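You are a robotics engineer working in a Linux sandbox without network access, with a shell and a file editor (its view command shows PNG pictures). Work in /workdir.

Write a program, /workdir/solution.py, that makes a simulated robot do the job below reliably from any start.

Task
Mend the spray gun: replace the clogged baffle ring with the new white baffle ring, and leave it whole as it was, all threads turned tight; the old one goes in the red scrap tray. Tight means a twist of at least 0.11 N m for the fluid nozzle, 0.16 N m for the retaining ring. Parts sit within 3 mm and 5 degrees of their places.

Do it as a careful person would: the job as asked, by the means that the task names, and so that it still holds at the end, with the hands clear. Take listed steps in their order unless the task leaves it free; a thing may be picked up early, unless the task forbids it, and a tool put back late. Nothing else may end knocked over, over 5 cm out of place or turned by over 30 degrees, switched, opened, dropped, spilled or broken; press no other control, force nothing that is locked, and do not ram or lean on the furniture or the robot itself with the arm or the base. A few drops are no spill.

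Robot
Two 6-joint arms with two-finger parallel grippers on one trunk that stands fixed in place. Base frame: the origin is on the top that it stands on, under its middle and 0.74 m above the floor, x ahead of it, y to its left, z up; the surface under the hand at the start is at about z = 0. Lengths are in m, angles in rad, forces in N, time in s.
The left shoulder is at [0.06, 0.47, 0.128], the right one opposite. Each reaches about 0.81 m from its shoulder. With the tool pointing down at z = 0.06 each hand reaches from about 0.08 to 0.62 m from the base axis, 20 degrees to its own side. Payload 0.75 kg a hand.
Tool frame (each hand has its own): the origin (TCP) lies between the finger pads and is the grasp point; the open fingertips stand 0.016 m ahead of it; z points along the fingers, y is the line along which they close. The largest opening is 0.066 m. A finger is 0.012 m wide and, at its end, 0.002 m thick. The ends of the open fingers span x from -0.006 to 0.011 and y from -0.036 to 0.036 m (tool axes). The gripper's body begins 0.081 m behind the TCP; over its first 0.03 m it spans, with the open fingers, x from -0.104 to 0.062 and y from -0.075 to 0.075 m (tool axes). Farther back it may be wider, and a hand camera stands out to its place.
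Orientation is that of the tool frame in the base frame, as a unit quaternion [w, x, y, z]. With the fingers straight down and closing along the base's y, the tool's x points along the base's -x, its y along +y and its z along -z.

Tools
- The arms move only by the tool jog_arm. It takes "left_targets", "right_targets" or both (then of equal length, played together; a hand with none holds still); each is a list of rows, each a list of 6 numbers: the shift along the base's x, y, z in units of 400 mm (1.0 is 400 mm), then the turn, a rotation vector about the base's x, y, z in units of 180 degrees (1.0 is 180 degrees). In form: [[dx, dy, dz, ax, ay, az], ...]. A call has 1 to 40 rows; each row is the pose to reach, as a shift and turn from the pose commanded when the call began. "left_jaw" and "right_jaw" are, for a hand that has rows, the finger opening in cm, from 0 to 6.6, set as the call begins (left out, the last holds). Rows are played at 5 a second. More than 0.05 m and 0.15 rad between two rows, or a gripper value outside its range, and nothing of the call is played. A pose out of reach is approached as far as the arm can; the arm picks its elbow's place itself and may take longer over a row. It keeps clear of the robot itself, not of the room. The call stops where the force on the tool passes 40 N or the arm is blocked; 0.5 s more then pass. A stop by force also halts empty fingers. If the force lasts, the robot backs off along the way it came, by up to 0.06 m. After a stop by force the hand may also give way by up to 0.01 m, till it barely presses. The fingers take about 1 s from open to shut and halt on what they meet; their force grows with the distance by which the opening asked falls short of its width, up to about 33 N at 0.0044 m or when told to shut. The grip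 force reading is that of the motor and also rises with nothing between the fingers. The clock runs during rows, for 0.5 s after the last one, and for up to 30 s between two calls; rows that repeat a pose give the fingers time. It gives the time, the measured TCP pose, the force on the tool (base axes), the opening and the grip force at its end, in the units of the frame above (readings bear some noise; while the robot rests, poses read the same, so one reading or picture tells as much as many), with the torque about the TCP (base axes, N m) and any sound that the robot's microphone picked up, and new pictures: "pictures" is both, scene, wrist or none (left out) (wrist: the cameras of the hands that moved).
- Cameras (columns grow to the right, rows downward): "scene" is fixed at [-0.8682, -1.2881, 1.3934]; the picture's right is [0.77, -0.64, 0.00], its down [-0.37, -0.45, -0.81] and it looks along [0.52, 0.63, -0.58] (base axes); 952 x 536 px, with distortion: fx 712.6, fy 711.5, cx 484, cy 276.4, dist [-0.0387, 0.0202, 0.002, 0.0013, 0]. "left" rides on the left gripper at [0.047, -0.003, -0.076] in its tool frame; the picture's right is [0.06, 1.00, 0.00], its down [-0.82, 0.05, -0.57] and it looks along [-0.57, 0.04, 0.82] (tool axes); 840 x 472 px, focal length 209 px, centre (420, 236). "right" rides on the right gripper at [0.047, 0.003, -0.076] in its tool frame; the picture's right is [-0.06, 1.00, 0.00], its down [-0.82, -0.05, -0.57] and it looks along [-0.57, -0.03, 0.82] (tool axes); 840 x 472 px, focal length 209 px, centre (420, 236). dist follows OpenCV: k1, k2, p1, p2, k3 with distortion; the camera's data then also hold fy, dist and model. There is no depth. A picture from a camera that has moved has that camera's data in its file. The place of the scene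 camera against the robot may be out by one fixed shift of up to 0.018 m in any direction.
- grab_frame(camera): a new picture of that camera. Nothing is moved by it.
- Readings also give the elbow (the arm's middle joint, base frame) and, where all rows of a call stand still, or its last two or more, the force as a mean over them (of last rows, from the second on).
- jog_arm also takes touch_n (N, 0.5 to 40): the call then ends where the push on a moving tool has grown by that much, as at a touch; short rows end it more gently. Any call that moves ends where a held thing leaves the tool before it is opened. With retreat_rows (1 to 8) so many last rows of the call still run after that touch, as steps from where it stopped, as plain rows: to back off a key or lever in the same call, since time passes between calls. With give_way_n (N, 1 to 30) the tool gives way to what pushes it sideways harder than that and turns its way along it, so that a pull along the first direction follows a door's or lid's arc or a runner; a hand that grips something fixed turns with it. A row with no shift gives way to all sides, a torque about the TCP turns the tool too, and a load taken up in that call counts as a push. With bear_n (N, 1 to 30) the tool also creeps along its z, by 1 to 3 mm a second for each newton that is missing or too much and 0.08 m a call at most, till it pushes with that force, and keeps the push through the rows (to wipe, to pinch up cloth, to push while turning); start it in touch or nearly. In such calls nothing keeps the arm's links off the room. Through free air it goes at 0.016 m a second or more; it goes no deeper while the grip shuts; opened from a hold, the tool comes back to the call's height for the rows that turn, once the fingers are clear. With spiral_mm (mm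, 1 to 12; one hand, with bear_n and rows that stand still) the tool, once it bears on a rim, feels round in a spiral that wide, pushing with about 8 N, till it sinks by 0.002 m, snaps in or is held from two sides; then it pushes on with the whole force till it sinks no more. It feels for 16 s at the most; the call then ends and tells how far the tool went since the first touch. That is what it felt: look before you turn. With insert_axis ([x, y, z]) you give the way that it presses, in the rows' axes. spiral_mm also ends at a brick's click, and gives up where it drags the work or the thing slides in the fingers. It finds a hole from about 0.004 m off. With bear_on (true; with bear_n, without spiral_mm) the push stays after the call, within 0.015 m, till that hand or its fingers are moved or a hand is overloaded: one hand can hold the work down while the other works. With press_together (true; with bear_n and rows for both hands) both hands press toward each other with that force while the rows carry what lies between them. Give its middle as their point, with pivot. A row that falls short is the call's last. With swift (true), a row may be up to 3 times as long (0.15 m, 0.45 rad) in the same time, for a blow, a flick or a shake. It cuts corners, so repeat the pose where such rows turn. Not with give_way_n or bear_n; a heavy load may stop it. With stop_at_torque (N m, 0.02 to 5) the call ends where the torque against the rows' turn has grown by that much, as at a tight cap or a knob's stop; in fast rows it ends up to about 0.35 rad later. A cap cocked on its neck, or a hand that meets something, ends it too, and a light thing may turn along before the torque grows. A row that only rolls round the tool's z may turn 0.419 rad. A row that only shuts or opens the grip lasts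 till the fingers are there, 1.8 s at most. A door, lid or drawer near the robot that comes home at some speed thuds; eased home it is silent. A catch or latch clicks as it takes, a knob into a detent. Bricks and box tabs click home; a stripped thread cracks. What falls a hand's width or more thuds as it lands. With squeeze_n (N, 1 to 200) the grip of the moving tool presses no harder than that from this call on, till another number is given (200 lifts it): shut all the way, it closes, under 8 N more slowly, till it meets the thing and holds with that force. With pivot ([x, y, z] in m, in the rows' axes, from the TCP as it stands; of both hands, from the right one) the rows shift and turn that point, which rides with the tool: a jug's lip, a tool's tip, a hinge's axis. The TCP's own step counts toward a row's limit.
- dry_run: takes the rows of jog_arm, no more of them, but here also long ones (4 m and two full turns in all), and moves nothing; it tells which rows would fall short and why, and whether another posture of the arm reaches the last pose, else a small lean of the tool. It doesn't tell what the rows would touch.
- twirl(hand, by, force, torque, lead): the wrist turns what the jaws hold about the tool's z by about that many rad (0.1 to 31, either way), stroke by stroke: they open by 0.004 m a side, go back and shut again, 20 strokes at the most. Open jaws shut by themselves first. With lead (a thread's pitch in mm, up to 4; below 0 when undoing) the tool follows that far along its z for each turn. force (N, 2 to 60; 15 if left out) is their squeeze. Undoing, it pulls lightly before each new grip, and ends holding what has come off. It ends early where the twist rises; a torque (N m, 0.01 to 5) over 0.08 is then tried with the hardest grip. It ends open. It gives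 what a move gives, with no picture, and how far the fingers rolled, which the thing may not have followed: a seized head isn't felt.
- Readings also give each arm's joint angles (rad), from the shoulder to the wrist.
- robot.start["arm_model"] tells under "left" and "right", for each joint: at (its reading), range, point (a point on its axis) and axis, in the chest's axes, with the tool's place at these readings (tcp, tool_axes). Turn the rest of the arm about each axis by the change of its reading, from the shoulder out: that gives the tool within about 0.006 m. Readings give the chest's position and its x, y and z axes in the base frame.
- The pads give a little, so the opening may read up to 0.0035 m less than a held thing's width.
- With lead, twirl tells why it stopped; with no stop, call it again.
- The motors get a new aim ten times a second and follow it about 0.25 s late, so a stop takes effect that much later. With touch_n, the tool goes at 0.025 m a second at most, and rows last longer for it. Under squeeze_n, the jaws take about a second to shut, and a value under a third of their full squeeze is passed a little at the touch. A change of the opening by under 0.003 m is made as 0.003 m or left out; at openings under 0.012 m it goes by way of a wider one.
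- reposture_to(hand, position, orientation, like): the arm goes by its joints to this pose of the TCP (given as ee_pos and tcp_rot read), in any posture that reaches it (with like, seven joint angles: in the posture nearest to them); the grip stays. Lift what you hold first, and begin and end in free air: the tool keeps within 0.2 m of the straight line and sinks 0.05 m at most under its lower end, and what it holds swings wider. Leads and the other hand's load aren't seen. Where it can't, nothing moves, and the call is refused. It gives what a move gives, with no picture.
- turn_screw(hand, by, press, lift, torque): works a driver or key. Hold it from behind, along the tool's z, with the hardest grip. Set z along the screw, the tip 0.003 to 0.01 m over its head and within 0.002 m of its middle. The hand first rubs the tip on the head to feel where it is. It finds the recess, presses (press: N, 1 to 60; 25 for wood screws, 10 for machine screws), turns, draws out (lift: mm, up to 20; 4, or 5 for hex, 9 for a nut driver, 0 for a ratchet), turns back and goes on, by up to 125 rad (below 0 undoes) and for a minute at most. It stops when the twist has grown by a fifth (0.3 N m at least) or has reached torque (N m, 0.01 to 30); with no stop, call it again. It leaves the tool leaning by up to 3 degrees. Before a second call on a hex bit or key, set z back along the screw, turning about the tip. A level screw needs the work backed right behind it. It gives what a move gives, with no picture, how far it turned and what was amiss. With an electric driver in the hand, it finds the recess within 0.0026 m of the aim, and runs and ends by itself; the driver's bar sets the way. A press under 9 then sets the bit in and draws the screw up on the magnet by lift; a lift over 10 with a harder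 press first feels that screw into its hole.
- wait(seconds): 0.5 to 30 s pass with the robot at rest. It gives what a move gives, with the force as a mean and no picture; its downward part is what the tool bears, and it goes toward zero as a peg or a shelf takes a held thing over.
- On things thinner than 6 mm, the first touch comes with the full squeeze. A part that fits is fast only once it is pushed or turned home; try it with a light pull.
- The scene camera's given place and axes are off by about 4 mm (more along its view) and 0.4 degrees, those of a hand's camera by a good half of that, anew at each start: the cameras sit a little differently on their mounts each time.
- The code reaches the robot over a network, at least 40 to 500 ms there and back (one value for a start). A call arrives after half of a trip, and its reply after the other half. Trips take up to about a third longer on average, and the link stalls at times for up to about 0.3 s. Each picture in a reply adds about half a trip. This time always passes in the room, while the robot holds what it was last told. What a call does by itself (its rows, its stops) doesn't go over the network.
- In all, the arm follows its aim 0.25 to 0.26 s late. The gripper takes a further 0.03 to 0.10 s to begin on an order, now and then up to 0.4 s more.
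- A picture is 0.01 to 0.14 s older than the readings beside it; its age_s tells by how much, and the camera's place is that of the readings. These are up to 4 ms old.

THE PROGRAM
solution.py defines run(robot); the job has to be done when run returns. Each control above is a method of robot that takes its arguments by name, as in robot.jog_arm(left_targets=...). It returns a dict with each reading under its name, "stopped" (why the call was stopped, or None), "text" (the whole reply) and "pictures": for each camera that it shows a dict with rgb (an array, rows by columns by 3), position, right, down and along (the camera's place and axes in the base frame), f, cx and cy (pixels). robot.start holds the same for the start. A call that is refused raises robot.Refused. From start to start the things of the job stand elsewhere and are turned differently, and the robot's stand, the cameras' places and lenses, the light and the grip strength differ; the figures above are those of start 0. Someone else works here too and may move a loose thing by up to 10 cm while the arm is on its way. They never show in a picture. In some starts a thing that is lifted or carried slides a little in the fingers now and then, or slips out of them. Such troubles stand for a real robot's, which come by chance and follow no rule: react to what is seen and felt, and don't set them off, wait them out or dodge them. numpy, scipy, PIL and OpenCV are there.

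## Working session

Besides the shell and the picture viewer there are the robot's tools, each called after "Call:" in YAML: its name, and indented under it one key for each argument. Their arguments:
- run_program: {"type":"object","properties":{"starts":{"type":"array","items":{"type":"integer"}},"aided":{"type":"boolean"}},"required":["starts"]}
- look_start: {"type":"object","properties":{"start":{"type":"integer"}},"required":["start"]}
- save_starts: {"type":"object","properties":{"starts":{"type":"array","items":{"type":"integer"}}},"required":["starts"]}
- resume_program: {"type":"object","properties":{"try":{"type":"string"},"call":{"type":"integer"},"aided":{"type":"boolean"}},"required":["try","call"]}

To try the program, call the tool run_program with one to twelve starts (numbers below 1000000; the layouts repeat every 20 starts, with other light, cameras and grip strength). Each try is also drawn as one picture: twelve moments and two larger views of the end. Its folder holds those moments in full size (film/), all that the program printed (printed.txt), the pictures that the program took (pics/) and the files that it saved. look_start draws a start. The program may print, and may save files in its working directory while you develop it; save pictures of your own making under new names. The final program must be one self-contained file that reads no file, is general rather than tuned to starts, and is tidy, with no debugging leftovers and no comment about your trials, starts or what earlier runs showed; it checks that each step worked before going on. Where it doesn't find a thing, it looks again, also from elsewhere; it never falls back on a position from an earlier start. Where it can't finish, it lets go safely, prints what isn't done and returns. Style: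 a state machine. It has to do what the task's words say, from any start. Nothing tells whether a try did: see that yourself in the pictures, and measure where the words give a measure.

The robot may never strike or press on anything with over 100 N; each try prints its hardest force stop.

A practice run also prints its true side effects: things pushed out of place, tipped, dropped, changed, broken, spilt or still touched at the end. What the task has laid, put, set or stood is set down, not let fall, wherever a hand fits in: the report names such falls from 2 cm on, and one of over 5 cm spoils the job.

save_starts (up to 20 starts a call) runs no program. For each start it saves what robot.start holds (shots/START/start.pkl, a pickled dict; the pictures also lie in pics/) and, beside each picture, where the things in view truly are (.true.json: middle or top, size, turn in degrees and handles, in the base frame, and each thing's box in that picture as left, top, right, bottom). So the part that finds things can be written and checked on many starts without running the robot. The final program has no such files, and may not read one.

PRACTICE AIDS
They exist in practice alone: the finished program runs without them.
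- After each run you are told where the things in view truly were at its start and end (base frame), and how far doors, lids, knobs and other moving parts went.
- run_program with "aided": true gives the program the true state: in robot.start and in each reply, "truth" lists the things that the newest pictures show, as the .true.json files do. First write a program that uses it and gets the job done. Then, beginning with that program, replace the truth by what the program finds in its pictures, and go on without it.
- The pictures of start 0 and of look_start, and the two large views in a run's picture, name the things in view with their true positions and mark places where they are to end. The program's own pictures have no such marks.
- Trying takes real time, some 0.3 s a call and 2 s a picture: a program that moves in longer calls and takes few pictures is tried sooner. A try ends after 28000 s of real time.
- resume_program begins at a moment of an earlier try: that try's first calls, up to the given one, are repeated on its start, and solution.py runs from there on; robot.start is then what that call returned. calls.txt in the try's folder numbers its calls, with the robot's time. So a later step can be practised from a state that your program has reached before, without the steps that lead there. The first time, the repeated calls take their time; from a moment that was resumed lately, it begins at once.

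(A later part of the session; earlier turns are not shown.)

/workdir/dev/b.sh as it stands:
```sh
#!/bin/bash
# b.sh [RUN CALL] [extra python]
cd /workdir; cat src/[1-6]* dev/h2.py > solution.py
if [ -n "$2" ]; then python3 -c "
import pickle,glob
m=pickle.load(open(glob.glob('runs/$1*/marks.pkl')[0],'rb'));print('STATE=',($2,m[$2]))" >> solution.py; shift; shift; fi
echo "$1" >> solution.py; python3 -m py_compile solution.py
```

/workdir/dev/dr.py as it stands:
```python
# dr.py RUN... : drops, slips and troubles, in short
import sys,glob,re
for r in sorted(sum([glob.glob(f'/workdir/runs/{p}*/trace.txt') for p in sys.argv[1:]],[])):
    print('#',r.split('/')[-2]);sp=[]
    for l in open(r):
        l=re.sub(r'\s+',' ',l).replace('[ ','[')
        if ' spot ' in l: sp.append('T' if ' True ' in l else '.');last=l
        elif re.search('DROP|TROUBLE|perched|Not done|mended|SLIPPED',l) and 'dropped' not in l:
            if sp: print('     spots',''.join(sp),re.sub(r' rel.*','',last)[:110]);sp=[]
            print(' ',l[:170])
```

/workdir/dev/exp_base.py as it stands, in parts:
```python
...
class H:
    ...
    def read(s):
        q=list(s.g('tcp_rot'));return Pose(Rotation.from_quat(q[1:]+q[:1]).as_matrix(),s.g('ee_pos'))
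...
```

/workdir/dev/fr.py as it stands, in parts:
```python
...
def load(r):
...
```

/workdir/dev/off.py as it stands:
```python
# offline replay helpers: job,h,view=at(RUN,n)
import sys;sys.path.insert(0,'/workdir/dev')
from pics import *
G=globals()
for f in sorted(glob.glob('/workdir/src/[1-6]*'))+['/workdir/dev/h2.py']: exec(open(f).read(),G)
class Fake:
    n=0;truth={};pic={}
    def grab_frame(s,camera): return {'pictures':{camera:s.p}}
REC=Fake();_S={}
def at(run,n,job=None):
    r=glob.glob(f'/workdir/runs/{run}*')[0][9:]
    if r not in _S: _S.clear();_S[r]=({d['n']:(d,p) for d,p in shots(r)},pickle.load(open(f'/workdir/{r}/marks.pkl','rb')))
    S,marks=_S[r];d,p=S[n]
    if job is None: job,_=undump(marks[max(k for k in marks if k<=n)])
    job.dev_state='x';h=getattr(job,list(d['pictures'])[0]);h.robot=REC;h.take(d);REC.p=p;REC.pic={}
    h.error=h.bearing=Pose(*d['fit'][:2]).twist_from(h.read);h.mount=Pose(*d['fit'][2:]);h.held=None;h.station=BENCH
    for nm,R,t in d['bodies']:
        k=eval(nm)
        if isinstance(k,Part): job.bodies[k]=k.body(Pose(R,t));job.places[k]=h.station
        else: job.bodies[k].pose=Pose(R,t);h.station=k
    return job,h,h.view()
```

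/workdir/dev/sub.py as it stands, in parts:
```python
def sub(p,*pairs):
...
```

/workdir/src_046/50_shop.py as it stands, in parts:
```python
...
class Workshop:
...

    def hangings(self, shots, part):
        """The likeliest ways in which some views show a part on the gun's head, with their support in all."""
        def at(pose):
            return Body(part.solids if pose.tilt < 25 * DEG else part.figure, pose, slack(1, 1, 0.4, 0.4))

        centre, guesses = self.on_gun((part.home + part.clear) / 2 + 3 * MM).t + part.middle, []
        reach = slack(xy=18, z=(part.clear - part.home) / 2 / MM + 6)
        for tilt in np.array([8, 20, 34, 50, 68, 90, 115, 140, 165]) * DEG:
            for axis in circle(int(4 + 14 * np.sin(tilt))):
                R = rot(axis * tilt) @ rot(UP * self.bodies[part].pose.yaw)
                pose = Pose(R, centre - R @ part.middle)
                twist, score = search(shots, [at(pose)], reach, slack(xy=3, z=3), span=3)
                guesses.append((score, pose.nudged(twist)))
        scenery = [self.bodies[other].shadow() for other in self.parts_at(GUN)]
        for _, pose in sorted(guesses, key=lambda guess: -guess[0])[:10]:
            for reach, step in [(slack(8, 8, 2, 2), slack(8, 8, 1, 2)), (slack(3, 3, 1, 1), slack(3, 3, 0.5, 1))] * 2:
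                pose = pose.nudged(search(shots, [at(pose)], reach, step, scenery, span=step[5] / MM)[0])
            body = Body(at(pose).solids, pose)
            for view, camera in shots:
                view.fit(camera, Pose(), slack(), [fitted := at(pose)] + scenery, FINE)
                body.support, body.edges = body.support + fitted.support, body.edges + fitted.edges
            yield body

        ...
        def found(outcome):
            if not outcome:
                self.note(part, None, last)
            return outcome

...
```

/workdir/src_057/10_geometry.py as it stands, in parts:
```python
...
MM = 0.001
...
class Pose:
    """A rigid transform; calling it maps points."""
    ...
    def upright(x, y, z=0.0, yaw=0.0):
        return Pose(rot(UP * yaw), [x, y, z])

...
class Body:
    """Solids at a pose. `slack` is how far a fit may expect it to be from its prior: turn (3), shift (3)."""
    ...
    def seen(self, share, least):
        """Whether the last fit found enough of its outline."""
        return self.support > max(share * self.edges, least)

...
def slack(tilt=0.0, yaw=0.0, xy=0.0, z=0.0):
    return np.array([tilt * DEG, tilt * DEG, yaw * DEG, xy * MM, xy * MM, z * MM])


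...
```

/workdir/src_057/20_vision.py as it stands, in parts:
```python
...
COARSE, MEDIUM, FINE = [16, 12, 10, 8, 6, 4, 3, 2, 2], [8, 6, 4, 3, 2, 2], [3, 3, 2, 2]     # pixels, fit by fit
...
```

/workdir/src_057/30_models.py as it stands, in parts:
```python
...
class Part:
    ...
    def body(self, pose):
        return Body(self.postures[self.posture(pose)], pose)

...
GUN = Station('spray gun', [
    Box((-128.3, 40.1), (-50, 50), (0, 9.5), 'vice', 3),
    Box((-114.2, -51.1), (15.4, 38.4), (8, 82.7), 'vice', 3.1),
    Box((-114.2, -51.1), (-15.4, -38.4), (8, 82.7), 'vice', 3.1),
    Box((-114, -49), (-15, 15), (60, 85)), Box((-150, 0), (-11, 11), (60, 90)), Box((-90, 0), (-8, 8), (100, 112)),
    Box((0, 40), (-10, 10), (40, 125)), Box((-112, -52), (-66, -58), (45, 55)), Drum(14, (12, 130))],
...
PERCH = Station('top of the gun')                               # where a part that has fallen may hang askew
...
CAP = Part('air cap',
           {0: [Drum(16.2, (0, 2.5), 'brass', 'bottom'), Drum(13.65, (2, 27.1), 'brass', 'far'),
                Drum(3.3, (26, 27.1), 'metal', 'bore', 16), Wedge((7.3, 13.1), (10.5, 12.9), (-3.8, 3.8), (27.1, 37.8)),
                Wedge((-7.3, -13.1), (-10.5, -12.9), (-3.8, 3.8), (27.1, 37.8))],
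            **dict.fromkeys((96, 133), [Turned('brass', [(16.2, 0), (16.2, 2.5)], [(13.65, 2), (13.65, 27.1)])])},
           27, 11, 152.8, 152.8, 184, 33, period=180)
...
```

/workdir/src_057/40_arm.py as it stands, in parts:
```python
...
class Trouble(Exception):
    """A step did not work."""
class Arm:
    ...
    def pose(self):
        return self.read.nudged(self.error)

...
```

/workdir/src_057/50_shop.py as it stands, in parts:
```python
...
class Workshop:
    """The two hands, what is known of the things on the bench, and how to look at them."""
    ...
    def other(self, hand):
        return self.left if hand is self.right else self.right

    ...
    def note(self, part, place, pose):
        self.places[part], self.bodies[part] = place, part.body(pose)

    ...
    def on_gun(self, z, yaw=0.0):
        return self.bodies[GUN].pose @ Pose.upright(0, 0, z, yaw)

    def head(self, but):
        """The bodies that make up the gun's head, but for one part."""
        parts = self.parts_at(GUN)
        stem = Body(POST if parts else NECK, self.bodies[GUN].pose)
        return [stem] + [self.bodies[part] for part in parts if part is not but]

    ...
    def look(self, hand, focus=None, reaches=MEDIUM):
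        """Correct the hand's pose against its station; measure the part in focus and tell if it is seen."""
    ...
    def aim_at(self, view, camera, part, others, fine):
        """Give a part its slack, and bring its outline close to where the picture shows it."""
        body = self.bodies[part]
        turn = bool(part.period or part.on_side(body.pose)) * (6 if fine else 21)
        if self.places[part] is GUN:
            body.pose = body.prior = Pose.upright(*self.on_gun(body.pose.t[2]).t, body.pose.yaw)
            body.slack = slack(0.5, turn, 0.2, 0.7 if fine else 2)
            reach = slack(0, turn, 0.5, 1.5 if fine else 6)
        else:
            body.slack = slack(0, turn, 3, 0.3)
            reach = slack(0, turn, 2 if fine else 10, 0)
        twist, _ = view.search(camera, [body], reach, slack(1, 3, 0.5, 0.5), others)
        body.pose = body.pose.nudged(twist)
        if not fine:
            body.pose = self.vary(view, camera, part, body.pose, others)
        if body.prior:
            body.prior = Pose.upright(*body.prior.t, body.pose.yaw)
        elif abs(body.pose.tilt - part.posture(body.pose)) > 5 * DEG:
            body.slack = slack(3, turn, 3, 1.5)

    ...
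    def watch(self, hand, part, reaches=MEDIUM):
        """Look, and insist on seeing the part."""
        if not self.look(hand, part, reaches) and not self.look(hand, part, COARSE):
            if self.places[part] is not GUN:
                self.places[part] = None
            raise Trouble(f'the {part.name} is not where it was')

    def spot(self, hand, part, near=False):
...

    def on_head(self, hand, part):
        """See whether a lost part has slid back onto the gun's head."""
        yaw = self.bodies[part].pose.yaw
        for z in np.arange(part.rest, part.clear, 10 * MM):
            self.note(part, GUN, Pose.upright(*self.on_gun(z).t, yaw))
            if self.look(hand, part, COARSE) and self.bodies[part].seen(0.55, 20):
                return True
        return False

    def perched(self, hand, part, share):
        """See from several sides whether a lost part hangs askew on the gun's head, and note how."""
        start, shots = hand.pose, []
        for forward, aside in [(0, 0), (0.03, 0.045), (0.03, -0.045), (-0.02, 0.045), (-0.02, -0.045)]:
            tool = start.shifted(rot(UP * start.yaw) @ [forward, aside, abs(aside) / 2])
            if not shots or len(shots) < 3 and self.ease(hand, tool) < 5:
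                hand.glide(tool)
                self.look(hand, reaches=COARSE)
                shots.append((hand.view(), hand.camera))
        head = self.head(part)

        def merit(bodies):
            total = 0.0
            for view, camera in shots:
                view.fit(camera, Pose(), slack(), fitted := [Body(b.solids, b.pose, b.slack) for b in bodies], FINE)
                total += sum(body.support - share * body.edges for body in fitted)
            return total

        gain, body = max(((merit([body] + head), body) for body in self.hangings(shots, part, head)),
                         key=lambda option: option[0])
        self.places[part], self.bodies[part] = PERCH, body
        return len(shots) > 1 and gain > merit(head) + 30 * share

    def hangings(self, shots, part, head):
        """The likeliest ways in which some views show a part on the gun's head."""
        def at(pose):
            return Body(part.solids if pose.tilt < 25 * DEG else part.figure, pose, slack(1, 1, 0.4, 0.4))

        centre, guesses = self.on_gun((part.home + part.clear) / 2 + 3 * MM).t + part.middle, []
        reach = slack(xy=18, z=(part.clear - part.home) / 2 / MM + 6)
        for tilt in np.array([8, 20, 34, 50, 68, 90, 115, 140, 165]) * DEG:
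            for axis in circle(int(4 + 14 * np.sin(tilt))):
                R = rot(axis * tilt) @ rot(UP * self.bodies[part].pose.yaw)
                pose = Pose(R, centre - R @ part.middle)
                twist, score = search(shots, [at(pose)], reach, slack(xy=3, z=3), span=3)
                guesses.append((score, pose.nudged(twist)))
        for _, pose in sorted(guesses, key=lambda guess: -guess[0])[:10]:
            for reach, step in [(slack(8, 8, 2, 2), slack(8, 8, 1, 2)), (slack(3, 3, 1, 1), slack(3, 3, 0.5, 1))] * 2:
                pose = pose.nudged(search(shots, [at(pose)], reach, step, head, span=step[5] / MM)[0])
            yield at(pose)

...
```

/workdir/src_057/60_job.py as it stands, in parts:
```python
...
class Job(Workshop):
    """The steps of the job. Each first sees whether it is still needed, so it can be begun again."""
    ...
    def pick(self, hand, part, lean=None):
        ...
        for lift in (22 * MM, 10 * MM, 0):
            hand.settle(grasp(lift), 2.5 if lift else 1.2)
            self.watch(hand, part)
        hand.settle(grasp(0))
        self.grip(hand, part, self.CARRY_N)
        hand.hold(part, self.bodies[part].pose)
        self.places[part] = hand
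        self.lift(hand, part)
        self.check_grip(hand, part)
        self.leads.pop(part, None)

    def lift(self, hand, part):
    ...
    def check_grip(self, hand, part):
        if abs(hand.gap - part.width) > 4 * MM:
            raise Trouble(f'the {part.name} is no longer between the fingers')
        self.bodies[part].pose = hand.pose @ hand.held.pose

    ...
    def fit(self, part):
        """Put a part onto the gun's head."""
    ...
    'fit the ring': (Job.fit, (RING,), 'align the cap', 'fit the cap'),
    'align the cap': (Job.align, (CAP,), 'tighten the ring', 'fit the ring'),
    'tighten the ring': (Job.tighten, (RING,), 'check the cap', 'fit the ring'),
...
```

Call:
run_program:
  starts: [3000,3001,3003,3004,3005,3006,3007,3012,3013,3015,3017,3018]
  aided: true

```text
start 3000: the program ran to its end; ended at 1481 s after 932 calls; force stops 0; side effects: none; picture: runs/058_start3000/film.png
truly, at the start (base frame, m): spray gun vice middle [0.284, -0.025, 0.083], turned -116.0 degrees; white baffle ring middle [0.305, -0.216, 0.019], turned -106.0 degrees; brass air cap middle [0.266, -0.078, 0.173], turned -116.0 degrees; fluid nozzle middle [0.266, -0.078, 0.167], turned -116.0 degrees; retaining ring middle [0.266, -0.078, 0.149], turned -116.0 degrees; red scrap tray inside top [0.231, 0.232, 0.004], turned -95.0 degrees; gun parts board middle [0.266, -0.283, 0.011], turned -106.0 degrees; red scrap tray middle [0.231, 0.232, 0.014], turned -95.0 degrees; spray gun leaflet middle [0.531, -0.085, 0.133], turned -92.0 degrees
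truly, at the end (base frame, m): spray gun vice middle [0.283, -0.025, 0.083], turned -116.0 degrees; brass air cap middle [0.265, -0.077, 0.172], turned -115.0 degrees; retaining ring middle [0.265, -0.078, 0.149], turned -66.0 degrees; clogged baffle ring middle [0.232, 0.233, 0.009], turned -85.0 degrees; red scrap tray inside top [0.231, 0.232, 0.004], turned -95.0 degrees; gun parts board middle [0.266, -0.283, 0.011], turned -106.0 degrees; red scrap tray middle [0.231, 0.232, 0.014], turned -95.0 degrees
 932 The spray gun is mended.
END clear the hands 932 cpu 45

start 3001: the program ran to its end; ended at 1481 s after 953 calls; force stops 0; side effects: none; picture: runs/058_start3001/film.png
truly, at the start (base frame, m): spray gun vice middle [0.201, 0.043, 0.083], turned -73.0 degrees; white baffle ring middle [0.169, -0.203, 0.019], turned -58.0 degrees; brass air cap middle [0.223, -0.007, 0.173], turned -73.0 degrees; fluid nozzle middle [0.223, -0.007, 0.167], turned -73.0 degrees; retaining ring middle [0.223, -0.007, 0.149], turned -73.0 degrees; red scrap tray inside top [0.134, 0.256, 0.004], turned -113.0 degrees; spray gun leaflet middle [0.419, -0.069, 0.133], turned -91.0 degrees; red scrap tray middle [0.134, 0.256, 0.014], turned -113.0 degrees; gun parts board middle [0.192, -0.277, 0.011], turned -58.0 degrees
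truly, at the end (base frame, m): spray gun vice middle [0.2, 0.042, 0.083], turned -74.0 degrees; brass air cap middle [0.222, -0.01, 0.172], turned -74.0 degrees; retaining ring middle [0.222, -0.009, 0.149], turned -12.0 degrees; clogged baffle ring middle [0.134, 0.255, 0.009], turned 76.0 degrees; red scrap tray inside top [0.134, 0.256, 0.004], turned -113.0 degrees; gun parts board middle [0.195, -0.278, 0.011], turned -57.0 degrees; red scrap tray middle [0.134, 0.256, 0.014], turned -113.0 degrees; first print browser page middle [0.212, -0.742, 0.553], turned to -44.0 degrees (shut -55.0, open 55.0); spray gun leaflet middle [0.419, -0.069, 0.133], turned -91.0 degrees
truly, parts that move: first print browser page turns from -55 (shut) to 55 (open) degrees: -44 at the start, -44 to -44 on the way, -44 at the end
 953 The spray gun is mended.
END clear the hands 953 cpu 48

start 3003: the program ran to its end; ended at 1552 s after 1089 calls; force stops 0; side effects: none; picture: runs/058_start3003/film.png
truly, at the start (base frame, m): spray gun vice middle [0.232, 0.079, 0.083], turned -111.0 degrees; white baffle ring middle [0.255, -0.174, 0.019], turned -81.0 degrees; brass air cap middle [0.218, 0.025, 0.173], turned -111.0 degrees; fluid nozzle middle [0.218, 0.025, 0.167], turned -111.0 degrees; retaining ring middle [0.218, 0.025, 0.149], turned -111.0 degrees; red scrap tray inside top [0.219, 0.304, 0.004], turned -120.0 degrees; spray gun leaflet middle [0.483, -0.053, 0.133], turned -82.0 degrees; red scrap tray middle [0.219, 0.304, 0.014], turned -120.0 degrees; gun parts board middle [0.247, -0.251, 0.011], turned -81.0 degrees
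truly, at the end (base frame, m): spray gun vice middle [0.232, 0.08, 0.083], turned -111.0 degrees; brass air cap middle [0.218, 0.026, 0.172], turned -112.0 degrees; retaining ring middle [0.218, 0.026, 0.149], turned -89.0 degrees; clogged baffle ring middle [0.218, 0.303, 0.009], turned 54.0 degrees; red scrap tray inside top [0.219, 0.304, 0.004], turned -120.0 degrees; red scrap tray middle [0.219, 0.304, 0.014], turned -120.0 degrees; gun parts board middle [0.247, -0.251, 0.011], turned -81.0 degrees; first print browser page middle [0.313, -0.692, 0.553], turned to -44.0 degrees (shut -55.0, open 55.0); second print browser page middle [0.296, -0.757, 0.553], turned to -36.0 degrees (shut -55.0, open 55.0)
truly, parts that move: first print browser page turns from -55 (shut) to 55 (open) degrees: -44 at the start, -44 to -44 on the way, -44 at the end; second print browser page turns from -55 (shut) to 55 (open) degrees: -36 at the start, -36 to -36 on the way, -36 at the end
1089 The spray gun is mended.
END clear the hands 1089 cpu 52

start 3004: the program ran to its end; ended at 1476 s after 956 calls; force stops 0; side effects: none; picture: runs/058_start3004/film.png
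truly, at the start (base frame, m): spray gun vice middle [0.19, 0.004, 0.083], turned -85.0 degrees; white baffle ring middle [0.267, -0.162, 0.019], turned -73.0 degrees; brass air cap middle [0.201, -0.05, 0.173], turned -85.0 degrees; fluid nozzle middle [0.201, -0.05, 0.167], turned -85.0 degrees; retaining ring middle [0.201, -0.05, 0.149], turned -85.0 degrees; red scrap tray inside top [0.229, 0.269, 0.004], turned -67.0 degrees; gun parts board middle [0.269, -0.24, 0.011], turned -73.0 degrees; red scrap tray middle [0.229, 0.269, 0.014], turned -67.0 degrees; spray gun leaflet middle [0.511, -0.049, 0.133], turned -84.0 degrees
truly, at the end (base frame, m): spray gun vice middle [0.19, 0.004, 0.083], turned -86.0 degrees; brass air cap middle [0.201, -0.05, 0.172], turned -85.0 degrees; retaining ring middle [0.201, -0.051, 0.149], turned -52.0 degrees; clogged baffle ring middle [0.229, 0.269, 0.009], turned 132.0 degrees; red scrap tray inside top [0.229, 0.269, 0.004], turned -67.0 degrees; red scrap tray middle [0.229, 0.269, 0.014], turned -67.0 degrees; gun parts board middle [0.269, -0.239, 0.011], turned -73.0 degrees; first print browser page middle [0.313, -0.692, 0.553], turned to -44.0 degrees (shut -55.0, open 55.0); second print browser page middle [0.296, -0.757, 0.553], turned to -36.0 degrees (shut -55.0, open 55.0)
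truly, parts that move: first print browser page turns from -55 (shut) to 55 (open) degrees: -44 at the start, -44 to -44 on the way, -44 at the end; second print browser page turns from -55 (shut) to 55 (open) degrees: -36 at the start, -36 to -36 on the way, -36 at the end
 956 The spray gun is mended.
END clear the hands 956 cpu 46

start 3005: the program ran to its end; ended at 1353 s after 973 calls; force stops 0; side effects: none; picture: runs/058_start3005/film.png
truly, at the start (base frame, m): spray gun vice middle [0.175, 0.022, 0.083], turned -115.0 degrees; white baffle ring middle [0.316, -0.168, 0.019], turned -87.0 degrees; brass air cap middle [0.158, -0.031, 0.173], turned -115.0 degrees; retaining ring middle [0.158, -0.031, 0.149], turned -115.0 degrees; red scrap tray inside top [0.27, 0.254, 0.004], turned -110.0 degrees; gun parts board middle [0.301, -0.244, 0.011], turned -87.0 degrees; red scrap tray middle [0.27, 0.254, 0.014], turned -110.0 degrees; spray gun leaflet middle [0.584, 0.062, 0.133], turned -92.0 degrees
truly, at the end (base frame, m): spray gun vice middle [0.175, 0.021, 0.083], turned -115.0 degrees; brass air cap middle [0.158, -0.032, 0.172], turned -115.0 degrees; retaining ring middle [0.158, -0.032, 0.149], turned -60.0 degrees; clogged baffle ring middle [0.27, 0.253, 0.009], turned 80.0 degrees; red scrap tray inside top [0.27, 0.254, 0.004], turned -110.0 degrees; red scrap tray middle [0.27, 0.254, 0.014], turned -110.0 degrees; gun parts board middle [0.301, -0.244, 0.011], turned -87.0 degrees; first print browser page middle [0.363, -0.692, 0.553], turned to -44.0 degrees (shut -55.0, open 55.0); second print browser page middle [0.346, -0.757, 0.553], turned to -36.0 degrees (shut -55.0, open 55.0)
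truly, parts that move: first print browser page turns from -55 (shut) to 55 (open) degrees: -44 at the start, -44 to -44 on the way, -44 at the end; second print browser page turns from -55 (shut) to 55 (open) degrees: -36 at the start, -36 to -36 on the way, -36 at the end
 973 The spray gun is mended.
END clear the hands 973 cpu 45

start 3006: the program ran to its end; ended at 1129 s after 638 calls; force stops 0; side effects: none; picture: runs/058_start3006/film.png
truly, at the start (base frame, m): spray gun vice middle [0.27, 0.072, 0.083], turned -104.0 degrees; white baffle ring middle [0.322, -0.11, 0.019], turned -104.0 degrees; brass air cap middle [0.264, 0.016, 0.173], turned -104.0 degrees; retaining ring middle [0.264, 0.016, 0.149], turned -104.0 degrees; red scrap tray inside top [0.264, 0.339, 0.004], turned -72.0 degrees; first print browser page middle [0.363, -0.642, 0.553], turned to -44.0 degrees (shut -55.0, open 55.0); red scrap tray middle [0.264, 0.339, 0.014], turned -72.0 degrees; second print browser page middle [0.346, -0.707, 0.553], turned to -36.0 degrees (shut -55.0, open 55.0); spray gun leaflet middle [0.517, 0.127, 0.133], turned -81.0 degrees; gun parts board middle [0.285, -0.178, 0.011], turned -104.0 degrees
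truly, at the end (base frame, m): spray gun vice middle [0.269, 0.071, 0.083], turned -104.0 degrees; white baffle ring middle [0.322, -0.11, 0.019], turned -104.0 degrees; brass air cap middle [0.263, -0.207, 0.027], turned 137.0 degrees; fluid nozzle middle [0.216, -0.109, 0.008], turned 102.0 degrees; retaining ring middle [0.265, -0.257, 0.02], turned 137.0 degrees; clogged baffle ring middle [0.263, 0.015, 0.15], turned -139.0 degrees; red scrap tray middle [0.264, 0.339, 0.014], turned -72.0 degrees; first print browser page middle [0.363, -0.642, 0.553], turned to -44.0 degrees (shut -55.0, open 55.0); gun parts board middle [0.285, -0.178, 0.011], turned -104.0 degrees; second print browser page middle [0.346, -0.707, 0.553], turned to -36.0 degrees (shut -55.0, open 55.0); spray gun leaflet middle [0.517, 0.127, 0.133], turned -81.0 degrees
truly, parts that move: first print browser page turns from -55 (shut) to 55 (open) degrees: -44 at the start, -44 to -44 on the way, -44 at the end; second print browser page turns from -55 (shut) to 55 (open) degrees: -36 at the start, -36 to -36 on the way, -36 at the end
 249 TROUBLE take off the nozzle :  row 6 (right hand): the held thing left the tool; the commanded pose is no
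 281 TROUBLE take off the nozzle : the fingers did not shut on the fluid nozzle
 305 TROUBLE unscrew the nozzle : the fingers did not shut on the fluid nozzle
 616 TROUBLE unscrew the nozzle : the left hand does not get around the fluid nozzle
 632 TROUBLE unscrew the nozzle : the fluid nozzle is not where it was
 638 Not done: unscrew the nozzle, take off the nozzle, scrap the old baffle, fit the new baffle, align the new baffle, fit the no
END unscrew the nozzle 638 cpu 37

start 3007: the program ran to its end; ended at 1575 s after 1086 calls; force stops 0; side effects: none; picture: runs/058_start3007/film.png
truly, at the start (base frame, m): spray gun vice middle [0.175, -0.03, 0.083], turned -126.0 degrees; white baffle ring middle [0.25, -0.2, 0.019], turned -87.0 degrees; brass air cap middle [0.148, -0.079, 0.173], turned -126.0 degrees; retaining ring middle [0.148, -0.079, 0.149], turned -126.0 degrees; red scrap tray inside top [0.172, 0.266, 0.004], turned -116.0 degrees; spray gun leaflet middle [0.458, -0.135, 0.133], turned -86.0 degrees; gun parts board middle [0.233, -0.276, 0.011], turned -87.0 degrees; red scrap tray middle [0.172, 0.266, 0.014], turned -116.0 degrees
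truly, at the end (base frame, m): spray gun vice middle [0.174, -0.03, 0.083], turned -126.0 degrees; brass air cap middle [0.148, -0.078, 0.172], turned -127.0 degrees; retaining ring middle [0.148, -0.079, 0.149], turned 102.0 degrees; clogged baffle ring middle [0.17, 0.266, 0.009], turned 73.0 degrees; red scrap tray inside top [0.172, 0.266, 0.004], turned -116.0 degrees; gun parts board middle [0.233, -0.276, 0.011], turned -87.0 degrees; red scrap tray middle [0.172, 0.266, 0.014], turned -116.0 degrees; spray gun leaflet middle [0.458, -0.135, 0.133], turned -86.0 degrees; first print browser page middle [0.262, -0.742, 0.553], turned to -44.0 degrees (shut -55.0, open 55.0)
truly, parts that move: first print browser page turns from -55 (shut) to 55 (open) degrees: -44 at the start, -44 to -44 on the way, -44 at the end
 672 TROUBLE fit the cap :  row 7 (right hand): the held thing left the tool; the commanded pose is no
 766 TROUBLE fit the ring :  row 5 (right hand): the held thing left the tool; the commanded pose is no
1086 The spray gun is mended.
END clear the hands 1086 cpu 63

start 3012: the program ran to its end; ended at 1502 s after 949 calls; force stops 0; side effects: none; picture: runs/058_start3012/film.png
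truly, at the start (base frame, m): spray gun vice middle [0.279, -0.021, 0.083], turned -114.0 degrees; white baffle ring middle [0.344, -0.273, 0.019], turned -125.0 degrees; brass air cap middle [0.263, -0.074, 0.173], turned -114.0 degrees; fluid nozzle middle [0.263, -0.074, 0.167], turned -114.0 degrees; retaining ring middle [0.263, -0.074, 0.149], turned -114.0 degrees; red scrap tray inside top [0.343, 0.198, 0.004], turned -85.0 degrees; gun parts board middle [0.285, -0.324, 0.011], turned -125.0 degrees; red scrap tray middle [0.343, 0.198, 0.014], turned -85.0 degrees; spray gun leaflet middle [0.565, -0.177, 0.133], turned -90.0 degrees
truly, at the end (base frame, m): spray gun vice middle [0.279, -0.021, 0.083], turned -114.0 degrees; brass air cap middle [0.263, -0.074, 0.172], turned -114.0 degrees; retaining ring middle [0.263, -0.074, 0.149], turned 97.0 degrees; clogged baffle ring middle [0.344, 0.197, 0.009], turned -76.0 degrees; red scrap tray inside top [0.343, 0.198, 0.004], turned -85.0 degrees; gun parts board middle [0.285, -0.324, 0.011], turned -125.0 degrees; red scrap tray middle [0.343, 0.198, 0.014], turned -85.0 degrees; spray gun leaflet middle [0.565, -0.177, 0.133], turned -90.0 degrees
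 949 The spray gun is mended.
END clear the hands 949 cpu 46

start 3013: the program ran to its end; ended at 1431 s after 951 calls; force stops 0; side effects: none; picture: runs/058_start3013/film.png
truly, at the start (base frame, m): spray gun vice middle [0.205, -0.025, 0.083], turned -102.0 degrees; white baffle ring middle [0.32, -0.22, 0.019], turned -90.0 degrees; brass air cap middle [0.2, -0.08, 0.173], turned -102.0 degrees; fluid nozzle middle [0.2, -0.08, 0.167], turned -102.0 degrees; retaining ring middle [0.2, -0.08, 0.149], turned -102.0 degrees; red scrap tray inside top [0.258, 0.225, 0.004], turned -113.0 degrees; gun parts board middle [0.3, -0.295, 0.011], turned -90.0 degrees; spray gun leaflet middle [0.524, -0.022, 0.133], turned -76.0 degrees; red scrap tray middle [0.258, 0.225, 0.014], turned -113.0 degrees
truly, at the end (base frame, m): spray gun vice middle [0.205, -0.025, 0.083], turned -103.0 degrees; brass air cap middle [0.2, -0.08, 0.172], turned -104.0 degrees; retaining ring middle [0.2, -0.08, 0.149], turned 124.0 degrees; clogged baffle ring middle [0.258, 0.225, 0.009], turned -88.0 degrees; red scrap tray inside top [0.258, 0.225, 0.004], turned -113.0 degrees; gun parts board middle [0.3, -0.295, 0.011], turned -90.0 degrees; red scrap tray middle [0.258, 0.225, 0.014], turned -113.0 degrees; first print browser page middle [0.362, -0.742, 0.553], turned to -44.0 degrees (shut -55.0, open 55.0)
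truly, parts that move: first print browser page turns from -55 (shut) to 55 (open) degrees: -44 at the start, -44 to -44 on the way, -44 at the end
 656 TROUBLE fit the ring :  row 6 (right hand): the held thing left the tool; the commanded pose is no
 951 The spray gun is mended.
END clear the hands 951 cpu 50

start 3015: the program ran to its end; ended at 1550 s after 1011 calls; force stops 0; side effects: none; picture: runs/058_start3015/film.png
truly, at the start (base frame, m): spray gun vice middle [0.265, 0.096, 0.083], turned -142.0 degrees; white baffle ring middle [0.336, -0.159, 0.019], turned -94.0 degrees; brass air cap middle [0.226, 0.057, 0.173], turned -142.0 degrees; fluid nozzle middle [0.226, 0.057, 0.167], turned -142.0 degrees; retaining ring middle [0.226, 0.057, 0.149], turned -142.0 degrees; red scrap tray inside top [0.254, 0.297, 0.004], turned -86.0 degrees; red scrap tray middle [0.254, 0.297, 0.014], turned -86.0 degrees; gun parts board middle [0.311, -0.232, 0.011], turned -94.0 degrees; spray gun leaflet middle [0.562, 0.059, 0.133], turned -92.0 degrees
truly, at the end (base frame, m): spray gun vice middle [0.264, 0.097, 0.083], turned -142.0 degrees; brass air cap middle [0.225, 0.057, 0.172], turned -144.0 degrees; retaining ring middle [0.225, 0.057, 0.149], turned -86.0 degrees; clogged baffle ring middle [0.254, 0.296, 0.009], turned -98.0 degrees; red scrap tray inside top [0.254, 0.297, 0.004], turned -86.0 degrees; red scrap tray middle [0.254, 0.297, 0.014], turned -86.0 degrees; gun parts board middle [0.311, -0.232, 0.011], turned -93.0 degrees; first print browser page middle [0.363, -0.692, 0.553], turned to -44.0 degrees (shut -55.0, open 55.0)
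truly, parts that move: first print browser page turns from -55 (shut) to 55 (open) degrees: -44 at the start, -44 to -44 on the way, -44 at the end
1011 The spray gun is mended.
END clear the hands 1011 cpu 51

start 3017: the program ran to its end; ended at 1985 s after 1066 calls; force stops 0; side effects: none; picture: runs/058_start3017/film.png
truly, at the start (base frame, m): spray gun vice middle [0.243, 0.0, 0.083], turned -62.0 degrees; white baffle ring middle [0.337, -0.198, 0.019], turned -96.0 degrees; brass air cap middle [0.274, -0.045, 0.173], turned -62.0 degrees; fluid nozzle middle [0.274, -0.045, 0.167], turned -62.0 degrees; retaining ring middle [0.274, -0.045, 0.149], turned -62.0 degrees; red scrap tray inside top [0.286, 0.21, 0.004], turned -83.0 degrees; red scrap tray middle [0.286, 0.21, 0.014], turned -83.0 degrees; spray gun leaflet middle [0.509, -0.115, 0.133], turned -87.0 degrees; gun parts board middle [0.309, -0.271, 0.011], turned -96.0 degrees
truly, at the end (base frame, m): spray gun vice middle [0.243, 0.0, 0.083], turned -62.0 degrees; brass air cap middle [0.274, -0.046, 0.172], turned -63.0 degrees; retaining ring middle [0.274, -0.046, 0.149], turned -26.0 degrees; clogged baffle ring middle [0.286, 0.21, 0.009], turned -136.0 degrees; red scrap tray inside top [0.286, 0.21, 0.004], turned -83.0 degrees; gun parts board middle [0.309, -0.271, 0.011], turned -96.0 degrees; red scrap tray middle [0.286, 0.21, 0.014], turned -83.0 degrees; first print browser page middle [0.362, -0.742, 0.553], turned to -44.0 degrees (shut -55.0, open 55.0); spray gun leaflet middle [0.509, -0.115, 0.133], turned -87.0 degrees
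truly, parts that move: first print browser page turns from -55 (shut) to 55 (open) degrees: -44 at the start, -44 to -44 on the way, -44 at the end
1066 The spray gun is mended.
END clear the hands 1066 cpu 48

start 3018: the program ran to its end; ended at 1391 s after 992 calls; force stops 0; side effects: none; picture: runs/058_start3018/film.png
truly, at the start (base frame, m): spray gun vice middle [0.265, -0.033, 0.083], turned -130.0 degrees; white baffle ring middle [0.279, -0.261, 0.019], turned -102.0 degrees; brass air cap middle [0.235, -0.079, 0.173], turned -130.0 degrees; fluid nozzle middle [0.235, -0.079, 0.167], turned -130.0 degrees; retaining ring middle [0.235, -0.079, 0.149], turned -130.0 degrees; red scrap tray inside top [0.273, 0.189, 0.004], turned -108.0 degrees; gun parts board middle [0.244, -0.33, 0.011], turned -102.0 degrees; spray gun leaflet middle [0.52, -0.009, 0.133], turned -87.0 degrees; red scrap tray middle [0.273, 0.189, 0.014], turned -108.0 degrees
truly, at the end (base frame, m): spray gun vice middle [0.264, -0.034, 0.083], turned -130.0 degrees; brass air cap middle [0.234, -0.08, 0.172], turned -130.0 degrees; fluid nozzle middle [0.234, -0.08, 0.167], turned -36.0 degrees; retaining ring middle [0.234, -0.08, 0.149], turned -71.0 degrees; clogged baffle ring middle [0.275, 0.187, 0.009], turned -90.0 degrees; red scrap tray inside top [0.273, 0.189, 0.004], turned -108.0 degrees; gun parts board middle [0.243, -0.33, 0.011], turned -102.0 degrees; red scrap tray middle [0.273, 0.189, 0.014], turned -108.0 degrees
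 992 The spray gun is mended.
END clear the hands 992 cpu 46
```

```bash
cd /workdir; awk '$1>=236 && $1<=340' runs/058_start3006/trace.txt | cut -c1-200 | grep -v Setback | head -60
```

```text
 237 r sight spray gun True [270.1   1.2] -104 err[-2.2 -0.7 -0.   0.   0.  -3. ] rel[-19.5 -11.  204.9] h-165 
 239 r look16 True rel[ -9.3  -4.7 207. ] h-164 GUN48/66 OLD43/50 NOZ36/53 | nozzle[ -0.    0.1 156.4] true [263.  16.] z158 y3 t0
 241 r look8 True rel[  2.1  -5.9 197.5] h-165 GUN50/70 OLD61/75 NOZ40/56 | nozzle[  0.1   0.1 157.5] true [263.  16.] z158 y3 t0
 243 r look8 True rel[  3.1  -4.8 188.1] h-166 GUN50/68 OLD61/73 NOZ42/56 | nozzle[  0.1   0.2 158.2] true [263.  16.] z158 y3 t0
 245 r look8 True rel[  3.1  -4.9 178. ] h-165 GUN49/65 OLD63/71 NOZ45/56 | nozzle[  0.1   0.1 158.9] true [263.  16.] z158 y3 t0
 246 grip fluid nozzle 18.5
 249 TROUBLE take off the nozzle :  row 6 (right hand): the held thing left the tool; the commanded pose is no
 254 == unscrew the nozzle
 254 == take off the nozzle
 258 r sight spray gun True [266.6  11.5] -105 err[ 1.   0.2 -0.   0.   0.   0. ] rel[  8.8   7.9 207.7] h-165 
 259 r look16 True rel[  9.9   8.7 208. ] h-165 GUN62/87 OLD49/52 NOZ36/62 | nozzle[ -0.    0.  156.5] true [ 216. -109.] z-10 y102 t119
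 262 r sight spray gun True [264.3  12.9] -105 err[ 1.3  1.2 -0.   0.   0.  -1.3] rel[ -2.1  -1.1 198.9] h30 
 264 r look16 True rel[ -0.4  -2.5 200.3] h30 GUN53/75 OLD44/50 NOZ25/59 | nozzle[  0.   -0.1 153.8] true [ 216. -109.] z-10 y102 t119
 266 r look8 True rel[ -0.9   1.1 195.1] h30 GUN48/72 OLD51/57 NOZ25/44 | nozzle[ -0.1  -0.2 150.5] true [ 216. -109.] z-10 y102 t119
 270 r look8 True rel[ -1.3   0.2 179.2] h30 GUN49/73 OLD46/53 NOZ15/42 | nozzle[ -0.1  -0.  150.3] true [ 216. -109.] z-10 y102 t119
 273 r look8 True rel[ -1.    1.5 172.1] h30 GUN49/71 NEC13/13 OLD44/53 NOZ17/42 | nozzle[ -0.1  -0.2 147.9] true [ 216. -109.] z-10 y102 t119
 281 grip fluid nozzle 32.8
 281 TROUBLE take off the nozzle : the fingers did not shut on the fluid nozzle
 286 == unscrew the nozzle
 289 l sight spray gun True [265.4  23. ] -100 err[-1.5 -2.1  0.1  0.   0.  -1.1] rel[ 12.4   0.1 203.5] h165 
 291 l look16 True rel[ 11.3   1.3 203.5] h165 GUN66/97 OLD38/51 NOZ30/53 | nozzle[ -0.1  -0.1 153. ] true [ 216. -109.] z-10 y102 t119
 293 l look8 True rel[  1.7   0.8 175.4] h165 GUN57/81 OLD31/45 NOZ19/57 | nozzle[ -0.1   0.  152.8] true [ 216. -109.] z-10 y102 t119
 295 l look8 True rel[  1.2   0.9 174.2] h146 GUN56/78 OLD29/42 NOZ17/57 | nozzle[  0.1  -0.2 152.3] true [ 216. -109.] z-10 y102 t119
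 298 l look3 True rel[  0.4   0.2 169.6] h147 GUN53/74 OLD29/43 NOZ18/56 | nozzle[  0.1  -0.1 152. ] true [ 216. -109.] z-10 y102 t119
 303 l look3 True rel[  0.6   0.3 170.3] h147 GUN52/73 OLD31/42 NOZ21/57 | nozzle[  0.1  -0.1 151.9] true [ 216. -109.] z-10 y102 t119
 305 grip fluid nozzle 32.3
 305 TROUBLE unscrew the nozzle : the fingers did not shut on the fluid nozzle
 310 == unscrew the nozzle
 313 l sight spray gun True [264.6  23.1] -101 err[-1.1 -1.7  0.1  0.   0.  -1. ] rel[  0.2   1.4 197.2] h-15 
 315 l look16 True rel[  0.6  -1.5 199.3] h-15 GUN68/91 OLD63/64 NOZ24/46 | nozzle[ -0.2   0.  149.3] true [ 216. -109.] z-10 y102 t119
 317 l look8 True rel[ -0.1  -1.8 176.2] h-15 GUN58/91 NEC5/13 OLD54/58 NOZ25/45 | nozzle[ -0.1  -0.  146. ] true [ 216. -109.] z-10 y102 t119
 319 l look8 True rel[ -0.2   1.5 180. ] h146 GUN54/78 NEC5/13 OLD58/85 NOZ24/43 | nozzle[ -0.    0.1 141.1] true [ 216. -109.] z-10 y102 t119
 326 l look3 False rel[ -0.6   0.4 169.4] h146 GUN56/79 NEC7/13 OLD40/77 NOZ10/43 | nozzle[ -0.    0.1 141.1] true [ 216. -109.] z-10 y102 t119
 327 l look16 False rel[ -0.5   0.6 169.6] h146 GUN58/80 NEC7/16 OLD41/77 NOZ5/16 | nozzle[ -0.    0.1 141.1] true [ 216. -109.] z-10 y102 t119
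 327 TROUBLE unscrew the nozzle : the fluid nozzle is not where it was
 332 == unscrew the nozzle
 335 l sight spray gun True [264.8  23.3] -101 err[-1.2 -1.6  0.   0.   0.  -0.7] rel[  0.2   0.2 199. ] h-15 
 337 l look16 True rel[  0.8  -1.  199.8] h-15 GUN63/87 NEC12/13 OLD91/93 NOZ21/46 | nozzle[ -0.   -0.  140.9] true [ 216. -109.] z-10 y102 t119
 339 l look8 True rel[ -0.5  -0.6 169.3] h-15 GUN54/87 NEC7/13 OLD66/78 NOZ22/42 | nozzle[  0.   0. 140.] true [ 216. -109.] z-10 y102 t119
```

```bash
cd /workdir; python3 - <<'E'
import sys;sys.path.insert(0,'/workdir/dev')
from sub import sub
sub('src/50_shop.py',
("""            body.pose = body.prior = Pose.upright(*self.on_gun(body.pose.t[2]).t, body.pose.yaw)
""","""            body.pose = body.prior = Pose.upright(*self.on_gun(max(body.pose.t[2], part.home - MM)).t, body.pose.yaw)
"""),
("""            if self.places[part] is not GUN:
                self.places[part] = None
            raise Trouble(f'the {part.name} is not where it was')
""","""            self.doubt(part)
            raise Trouble(f'the {part.name} is not where it was')

    def doubt(self, part):
        \"\"\"Note that a part was missed. On the gun, that may happen once before it counts as lost.\"\"\"
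        if self.places[part] is not GUN or self.leads[part]:
            self.places[part] = None
        self.leads[part] = self.leads[part] or [self.bodies[part].pose.t]
"""),
(("""    def on_head(""","""    def perched("""),
'''    def gain(self, shots, part, body, share):
        """How much better some views of the gun's head are explained with a part's body on it than without.
        An edge counts for it if more than a share of it is found."""
        total = 0.0
        for (view, camera), (sign, extra) in itertools.product(shots, [(1, [body]), (-1, [])]):
            bodies = [Body(other.solids, other.pose, other.slack) for other in extra + self.head(part)]
            view.fit(camera, Pose(), slack(), bodies, FINE)
            total += sign * sum(other.support - share * other.edges for other in bodies)
        return total

    def on_head(self, hand, part):
        """See whether a lost part has slid back onto the gun's head."""
        yaw = self.bodies[part].pose.yaw
        for z in np.arange(part.rest, part.clear, 10 * MM):
            self.note(part, GUN, Pose.upright(*self.on_gun(z).t, yaw))
            if (self.look(hand, part, COARSE) and self.bodies[part].seen(0.55, 20)
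                    and self.gain([(hand.view(), hand.camera)], part, self.bodies[part], 0.4) > 0):
                return True
        return False

'''),
(("""        head = self.head(part)

        def merit""","""    def hangings("""),
"""        gain, body = max(((self.gain(shots, part, body, share), body) for body in self.hangings(shots, part)),
                         key=lambda option: option[0])
        self.places[part], self.bodies[part] = PERCH, body
        return len(shots) > 1 and gain > 30 * share

"""),
("def hangings(self, shots, part, head):","def hangings(self, shots, part):"),
("""        centre, guesses = self.on_gun((part.home + part.clear) / 2 + 3 * MM).t + part.middle, []
""","""        centre, head, guesses = self.on_gun((part.home + part.clear) / 2 + 3 * MM).t + part.middle, self.head(part), []
"""))
sub('src/60_job.py',
("""            if self.places[part] is not GUN:
                self.places[part] = None
            raise Trouble(f'the fingers did not shut on the {part.name}')
""","""            self.doubt(part)
            raise Trouble(f'the fingers did not shut on the {part.name}')
        self.leads[part].clear()
"""),
("""        self.check_grip(hand, part)
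        self.leads.pop(part, None)
""","""        self.check_grip(hand, part)
"""),
("(Job.align, (CAP,), 'tighten the ring', 'fit the ring')","(Job.align, (CAP,), 'tighten the ring', 'fit the cap')"))
E
cat > dev/t22.py <<'E'
# t22.py RUNS : on_head on recorded coarse looks at the gun, for the top part (true) and the one above it (absent)
exec(open('/workdir/dev/off.py').read())
from multiprocessing import Pool
cv2.setNumThreads(1);Workshop.look=_look
_g=Workshop.gain;GN=[]
def g2(self,shots,part,body,share):
    g=_g(self,shots,part,body,share);GN.append((round(g),round(body.support/body.edges,2)));return g
Workshop.gain=g2
_seen=Body.seen
Body.seen=lambda s,a,b:_seen(s,.35 if a==.55 else a,b)
ABOVE={'OLD_BAFFLE':'NOZZLE','NEW_BAFFLE':'NOZZLE','NOZZLE':'CAP','CAP':'RING'}
def work(r):
    at(r,[d['n'] for d in pickle.load(open(f'/workdir/runs/{r}/log.pkl','rb')) if d.get('tag')][-1]);(S,marks),=_S.values();out=[]
    for n in sorted(S):
        d,p=S[n]
        if 'fit' not in d or d['state']=='find the things' or d['tag'].strip()!='look16' or d['held'] or not d.get('focus') or not any(b[0]=='GUN' for b in d['bodies']): continue
        if r=='058_start3006' and n>250: cases=[('NOZZLE',False)] if n<340 else []
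        elif d['state'].split()[0] in('take','scrap') or d['state']=='unscrew the nozzle': cases=[(d['focus'],True)]+[(ABOVE[f],False) for f in [d['focus']] if f in ABOVE]
        else: continue
        for nm,truth in cases:
            job,h,v=at(r,n);part=eval(nm)
            for k in list(job.places): job.places[k]=None
            for b in d['bodies']:
                if b[0]!='GUN': job.places[eval(b[0])]=GUN
            h.station=GUN;job.places[part]=None;GN.clear()
            try: job.on_head(h,part)
            except Trouble: pass
            out.append((nm,truth,max(GN,default=(-99,0)),r,n))
    return out
runs=[x.split('/')[-1] for a in sys.argv[1:] for x in sorted(glob.glob(f'/workdir/runs/{a}*'))]
R=sum(Pool(2,maxtasksperchild=1).map(work,runs,chunksize=1),[])
for k in sorted({x[:2] for x in R}):
    L=sorted([x for x in R if x[:2]==k],key=lambda x:x[2],reverse=not k[1]);print(k,len(L),[(*x[2],x[3][-4:],x[4]) for x in L[:7]],'min share',min(x[2][1] for x in L) if k[1] else max(x[2][1] for x in L))
E
time timeout 570 python3 dev/t22.py 058 2>&1 | tail -20
```

```text
('CAP', False) 24 [(6, np.float32(0.41), '3006', 239), (-49, np.float32(0.39), '3015', 241), (-99, 0, '3000', 163), (-99, 0, '3000', 220), (-99, 0, '3001', 173), (-99, 0, '3001', 215), (-99, 0, '3003', 189)] min share 0.41
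('CAP', True) 12 [(43, np.float32(0.73), '3015', 145), (56, np.float32(0.78), '3001', 133), (61, np.float32(0.86), '3013', 115), (63, np.float32(0.91), '3012', 132), (64, np.float32(0.9), '3018', 133), (65, np.float32(0.93), '3005', 122), (66, np.float32(0.88), '3003', 153)] min share 0.73
('NOZZLE', False) 17 [(-7, np.float32(0.57), '3006', 291), (-18, np.float32(0.51), '3005', 275), (-20, np.float32(0.51), '3017', 325), (-21, np.float32(0.58), '3006', 259), (-21, np.float32(0.51), '3000', 256), (-22, np.float32(0.65), '3001', 255), (-22, np.float32(0.64), '3007', 285)] min share 0.65
('NOZZLE', True) 24 [(14, np.float32(0.51), '3001', 215), (15, np.float32(0.67), '3006', 239), (18, np.float32(0.61), '3001', 173), (18, np.float32(0.62), '3000', 163), (21, np.float32(0.61), '3000', 220), (21, np.float32(0.61), '3007', 195), (21, np.float32(0.69), '3017', 288)] min share 0.51
('OLD_BAFFLE', True) 11 [(37, np.float32(0.78), '3005', 275), (45, np.float32(0.89), '3018', 265), (51, np.float32(0.9), '3003', 288), (56, np.float32(0.91), '3012', 263), (56, np.float32(0.93), '3013', 259), (56, np.float32(0.94), '3015', 289), (57, np.float32(0.91), '3000', 256)] min share 0.78
('RING', False) 12 [(-99, 0, '3000', 122), (-99, 0, '3001', 133), (-99, 0, '3003', 153), (-99, 0, '3004', 128), (-99, 0, '3005', 122), (-99, 0, '3006', 146), (-99, 0, '3007', 155)] min share 0
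('RING', True) 12 [(28, np.float32(0.98), '3015', 99), (30, np.float32(0.73), '3005', 78), (30, np.float32(0.93), '3003', 103), (32, np.float32(0.89), '3006', 99), (33, np.float32(0.8), '3001', 89), (33, np.float32(0.81), '3000', 79), (34, np.float32(0.79), '3007', 104)] min share 0.73
real	1m12.707s
user	2m14.061s
sys	0m6.085s
```

```bash
cd /workdir; python3 - <<'E'
import sys;sys.path.insert(0,'/workdir/dev')
from sub import sub
sub('src/50_shop.py',("self.bodies[part].seen(0.55, 20)","self.bodies[part].seen(0.47, 20)"),("self.bodies[part], 0.4) > 0):","self.bodies[part], 0.4) > 4):"))
E
dev/b.sh 058_start3006 254 'TROUBLES=4;STOP="scrap the old baffle"'
```

```text
(no output)
```

Call:
resume_program:
  try: "runs/058_start3006"
  call: 254
  aided: true

```text
start 3006: the program ran to its end; ended at 653 s after 77 calls; force stops 0; side effects: none; picture: runs/059_start3006/film.png
truly, at the start (base frame, m): spray gun vice middle [0.27, 0.072, 0.083], turned -104.0 degrees; white baffle ring middle [0.322, -0.11, 0.019], turned -104.0 degrees; brass air cap middle [0.264, 0.016, 0.173], turned -104.0 degrees; retaining ring middle [0.264, 0.016, 0.149], turned -104.0 degrees; red scrap tray inside top [0.264, 0.339, 0.004], turned -72.0 degrees; first print browser page middle [0.363, -0.642, 0.553], turned to -44.0 degrees (shut -55.0, open 55.0); red scrap tray middle [0.264, 0.339, 0.014], turned -72.0 degrees; second print browser page middle [0.346, -0.707, 0.553], turned to -36.0 degrees (shut -55.0, open 55.0); spray gun leaflet middle [0.517, 0.127, 0.133], turned -81.0 degrees; gun parts board middle [0.285, -0.178, 0.011], turned -104.0 degrees
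truly, at the end (base frame, m): spray gun vice middle [0.269, 0.072, 0.083], turned -104.0 degrees; white baffle ring middle [0.327, -0.113, 0.019], turned -105.0 degrees; brass air cap middle [0.265, -0.208, 0.027], turned 136.0 degrees; fluid nozzle middle [0.297, -0.151, 0.022], turned 98.0 degrees; retaining ring middle [0.267, -0.259, 0.02], turned 136.0 degrees; clogged baffle ring middle [0.263, 0.017, 0.15], turned -104.0 degrees; red scrap tray inside top [0.264, 0.339, 0.004], turned -72.0 degrees; gun parts board middle [0.288, -0.18, 0.011], turned -105.0 degrees; red scrap tray middle [0.264, 0.339, 0.014], turned -72.0 degrees; spray gun leaflet middle [0.517, 0.127, 0.133], turned -81.0 degrees
truly, parts that move: first print browser page turns from -55 (shut) to 55 (open) degrees: -44 at the start, -44 to -44 on the way, -44 at the end; second print browser page turns from -55 (shut) to 55 (open) degrees: -36 at the start, -36 to -36 on the way, -36 at the end

END scrap the old baffle 331 cpu 21
```

```bash
cd /workdir; python3 dev/dr.py 059 | cut -c1-150; dev/b.sh 058_start3006 286 'TROUBLES=4;STOP="scrap the old baffle"'
```

```text
# 059_start3006
```

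Call:
resume_program:
  try: "runs/058_start3006"
  call: 286
  aided: true

```text
start 3006: the program ran to its end; ended at 884 s after 162 calls; force stops 0; side effects: none; picture: runs/060_start3006/film.png
truly, at the start (base frame, m): spray gun vice middle [0.27, 0.072, 0.083], turned -104.0 degrees; white baffle ring middle [0.322, -0.11, 0.019], turned -104.0 degrees; brass air cap middle [0.264, 0.016, 0.173], turned -104.0 degrees; retaining ring middle [0.264, 0.016, 0.149], turned -104.0 degrees; red scrap tray inside top [0.264, 0.339, 0.004], turned -72.0 degrees; first print browser page middle [0.363, -0.642, 0.553], turned to -44.0 degrees (shut -55.0, open 55.0); red scrap tray middle [0.264, 0.339, 0.014], turned -72.0 degrees; second print browser page middle [0.346, -0.707, 0.553], turned to -36.0 degrees (shut -55.0, open 55.0); spray gun leaflet middle [0.517, 0.127, 0.133], turned -81.0 degrees; gun parts board middle [0.285, -0.178, 0.011], turned -104.0 degrees
truly, at the end (base frame, m): spray gun vice middle [0.269, 0.072, 0.083], turned -104.0 degrees; white baffle ring middle [0.329, -0.114, 0.019], turned -105.0 degrees; brass air cap middle [0.267, -0.21, 0.027], turned 136.0 degrees; fluid nozzle middle [0.289, -0.154, 0.022], turned 174.0 degrees; retaining ring middle [0.269, -0.26, 0.02], turned 136.0 degrees; clogged baffle ring middle [0.263, 0.016, 0.15], turned -103.0 degrees; gun parts board middle [0.29, -0.182, 0.011], turned -105.0 degrees; red scrap tray middle [0.264, 0.339, 0.014], turned -72.0 degrees; spray gun leaflet middle [0.517, 0.127, 0.133], turned -81.0 degrees
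truly, parts that move: first print browser page turns from -55 (shut) to 55 (open) degrees: -44 at the start, -44 to -44 on the way, -44 at the end; second print browser page turns from -55 (shut) to 55 (open) degrees: -36 at the start, -36 to -36 on the way, -36 at the end
 303 TROUBLE unscrew the nozzle : the fluid nozzle is not where it was
 356 TROUBLE take off the nozzle : the fingers did not shut on the fluid nozzle
END scrap the old baffle 448 cpu 32
```

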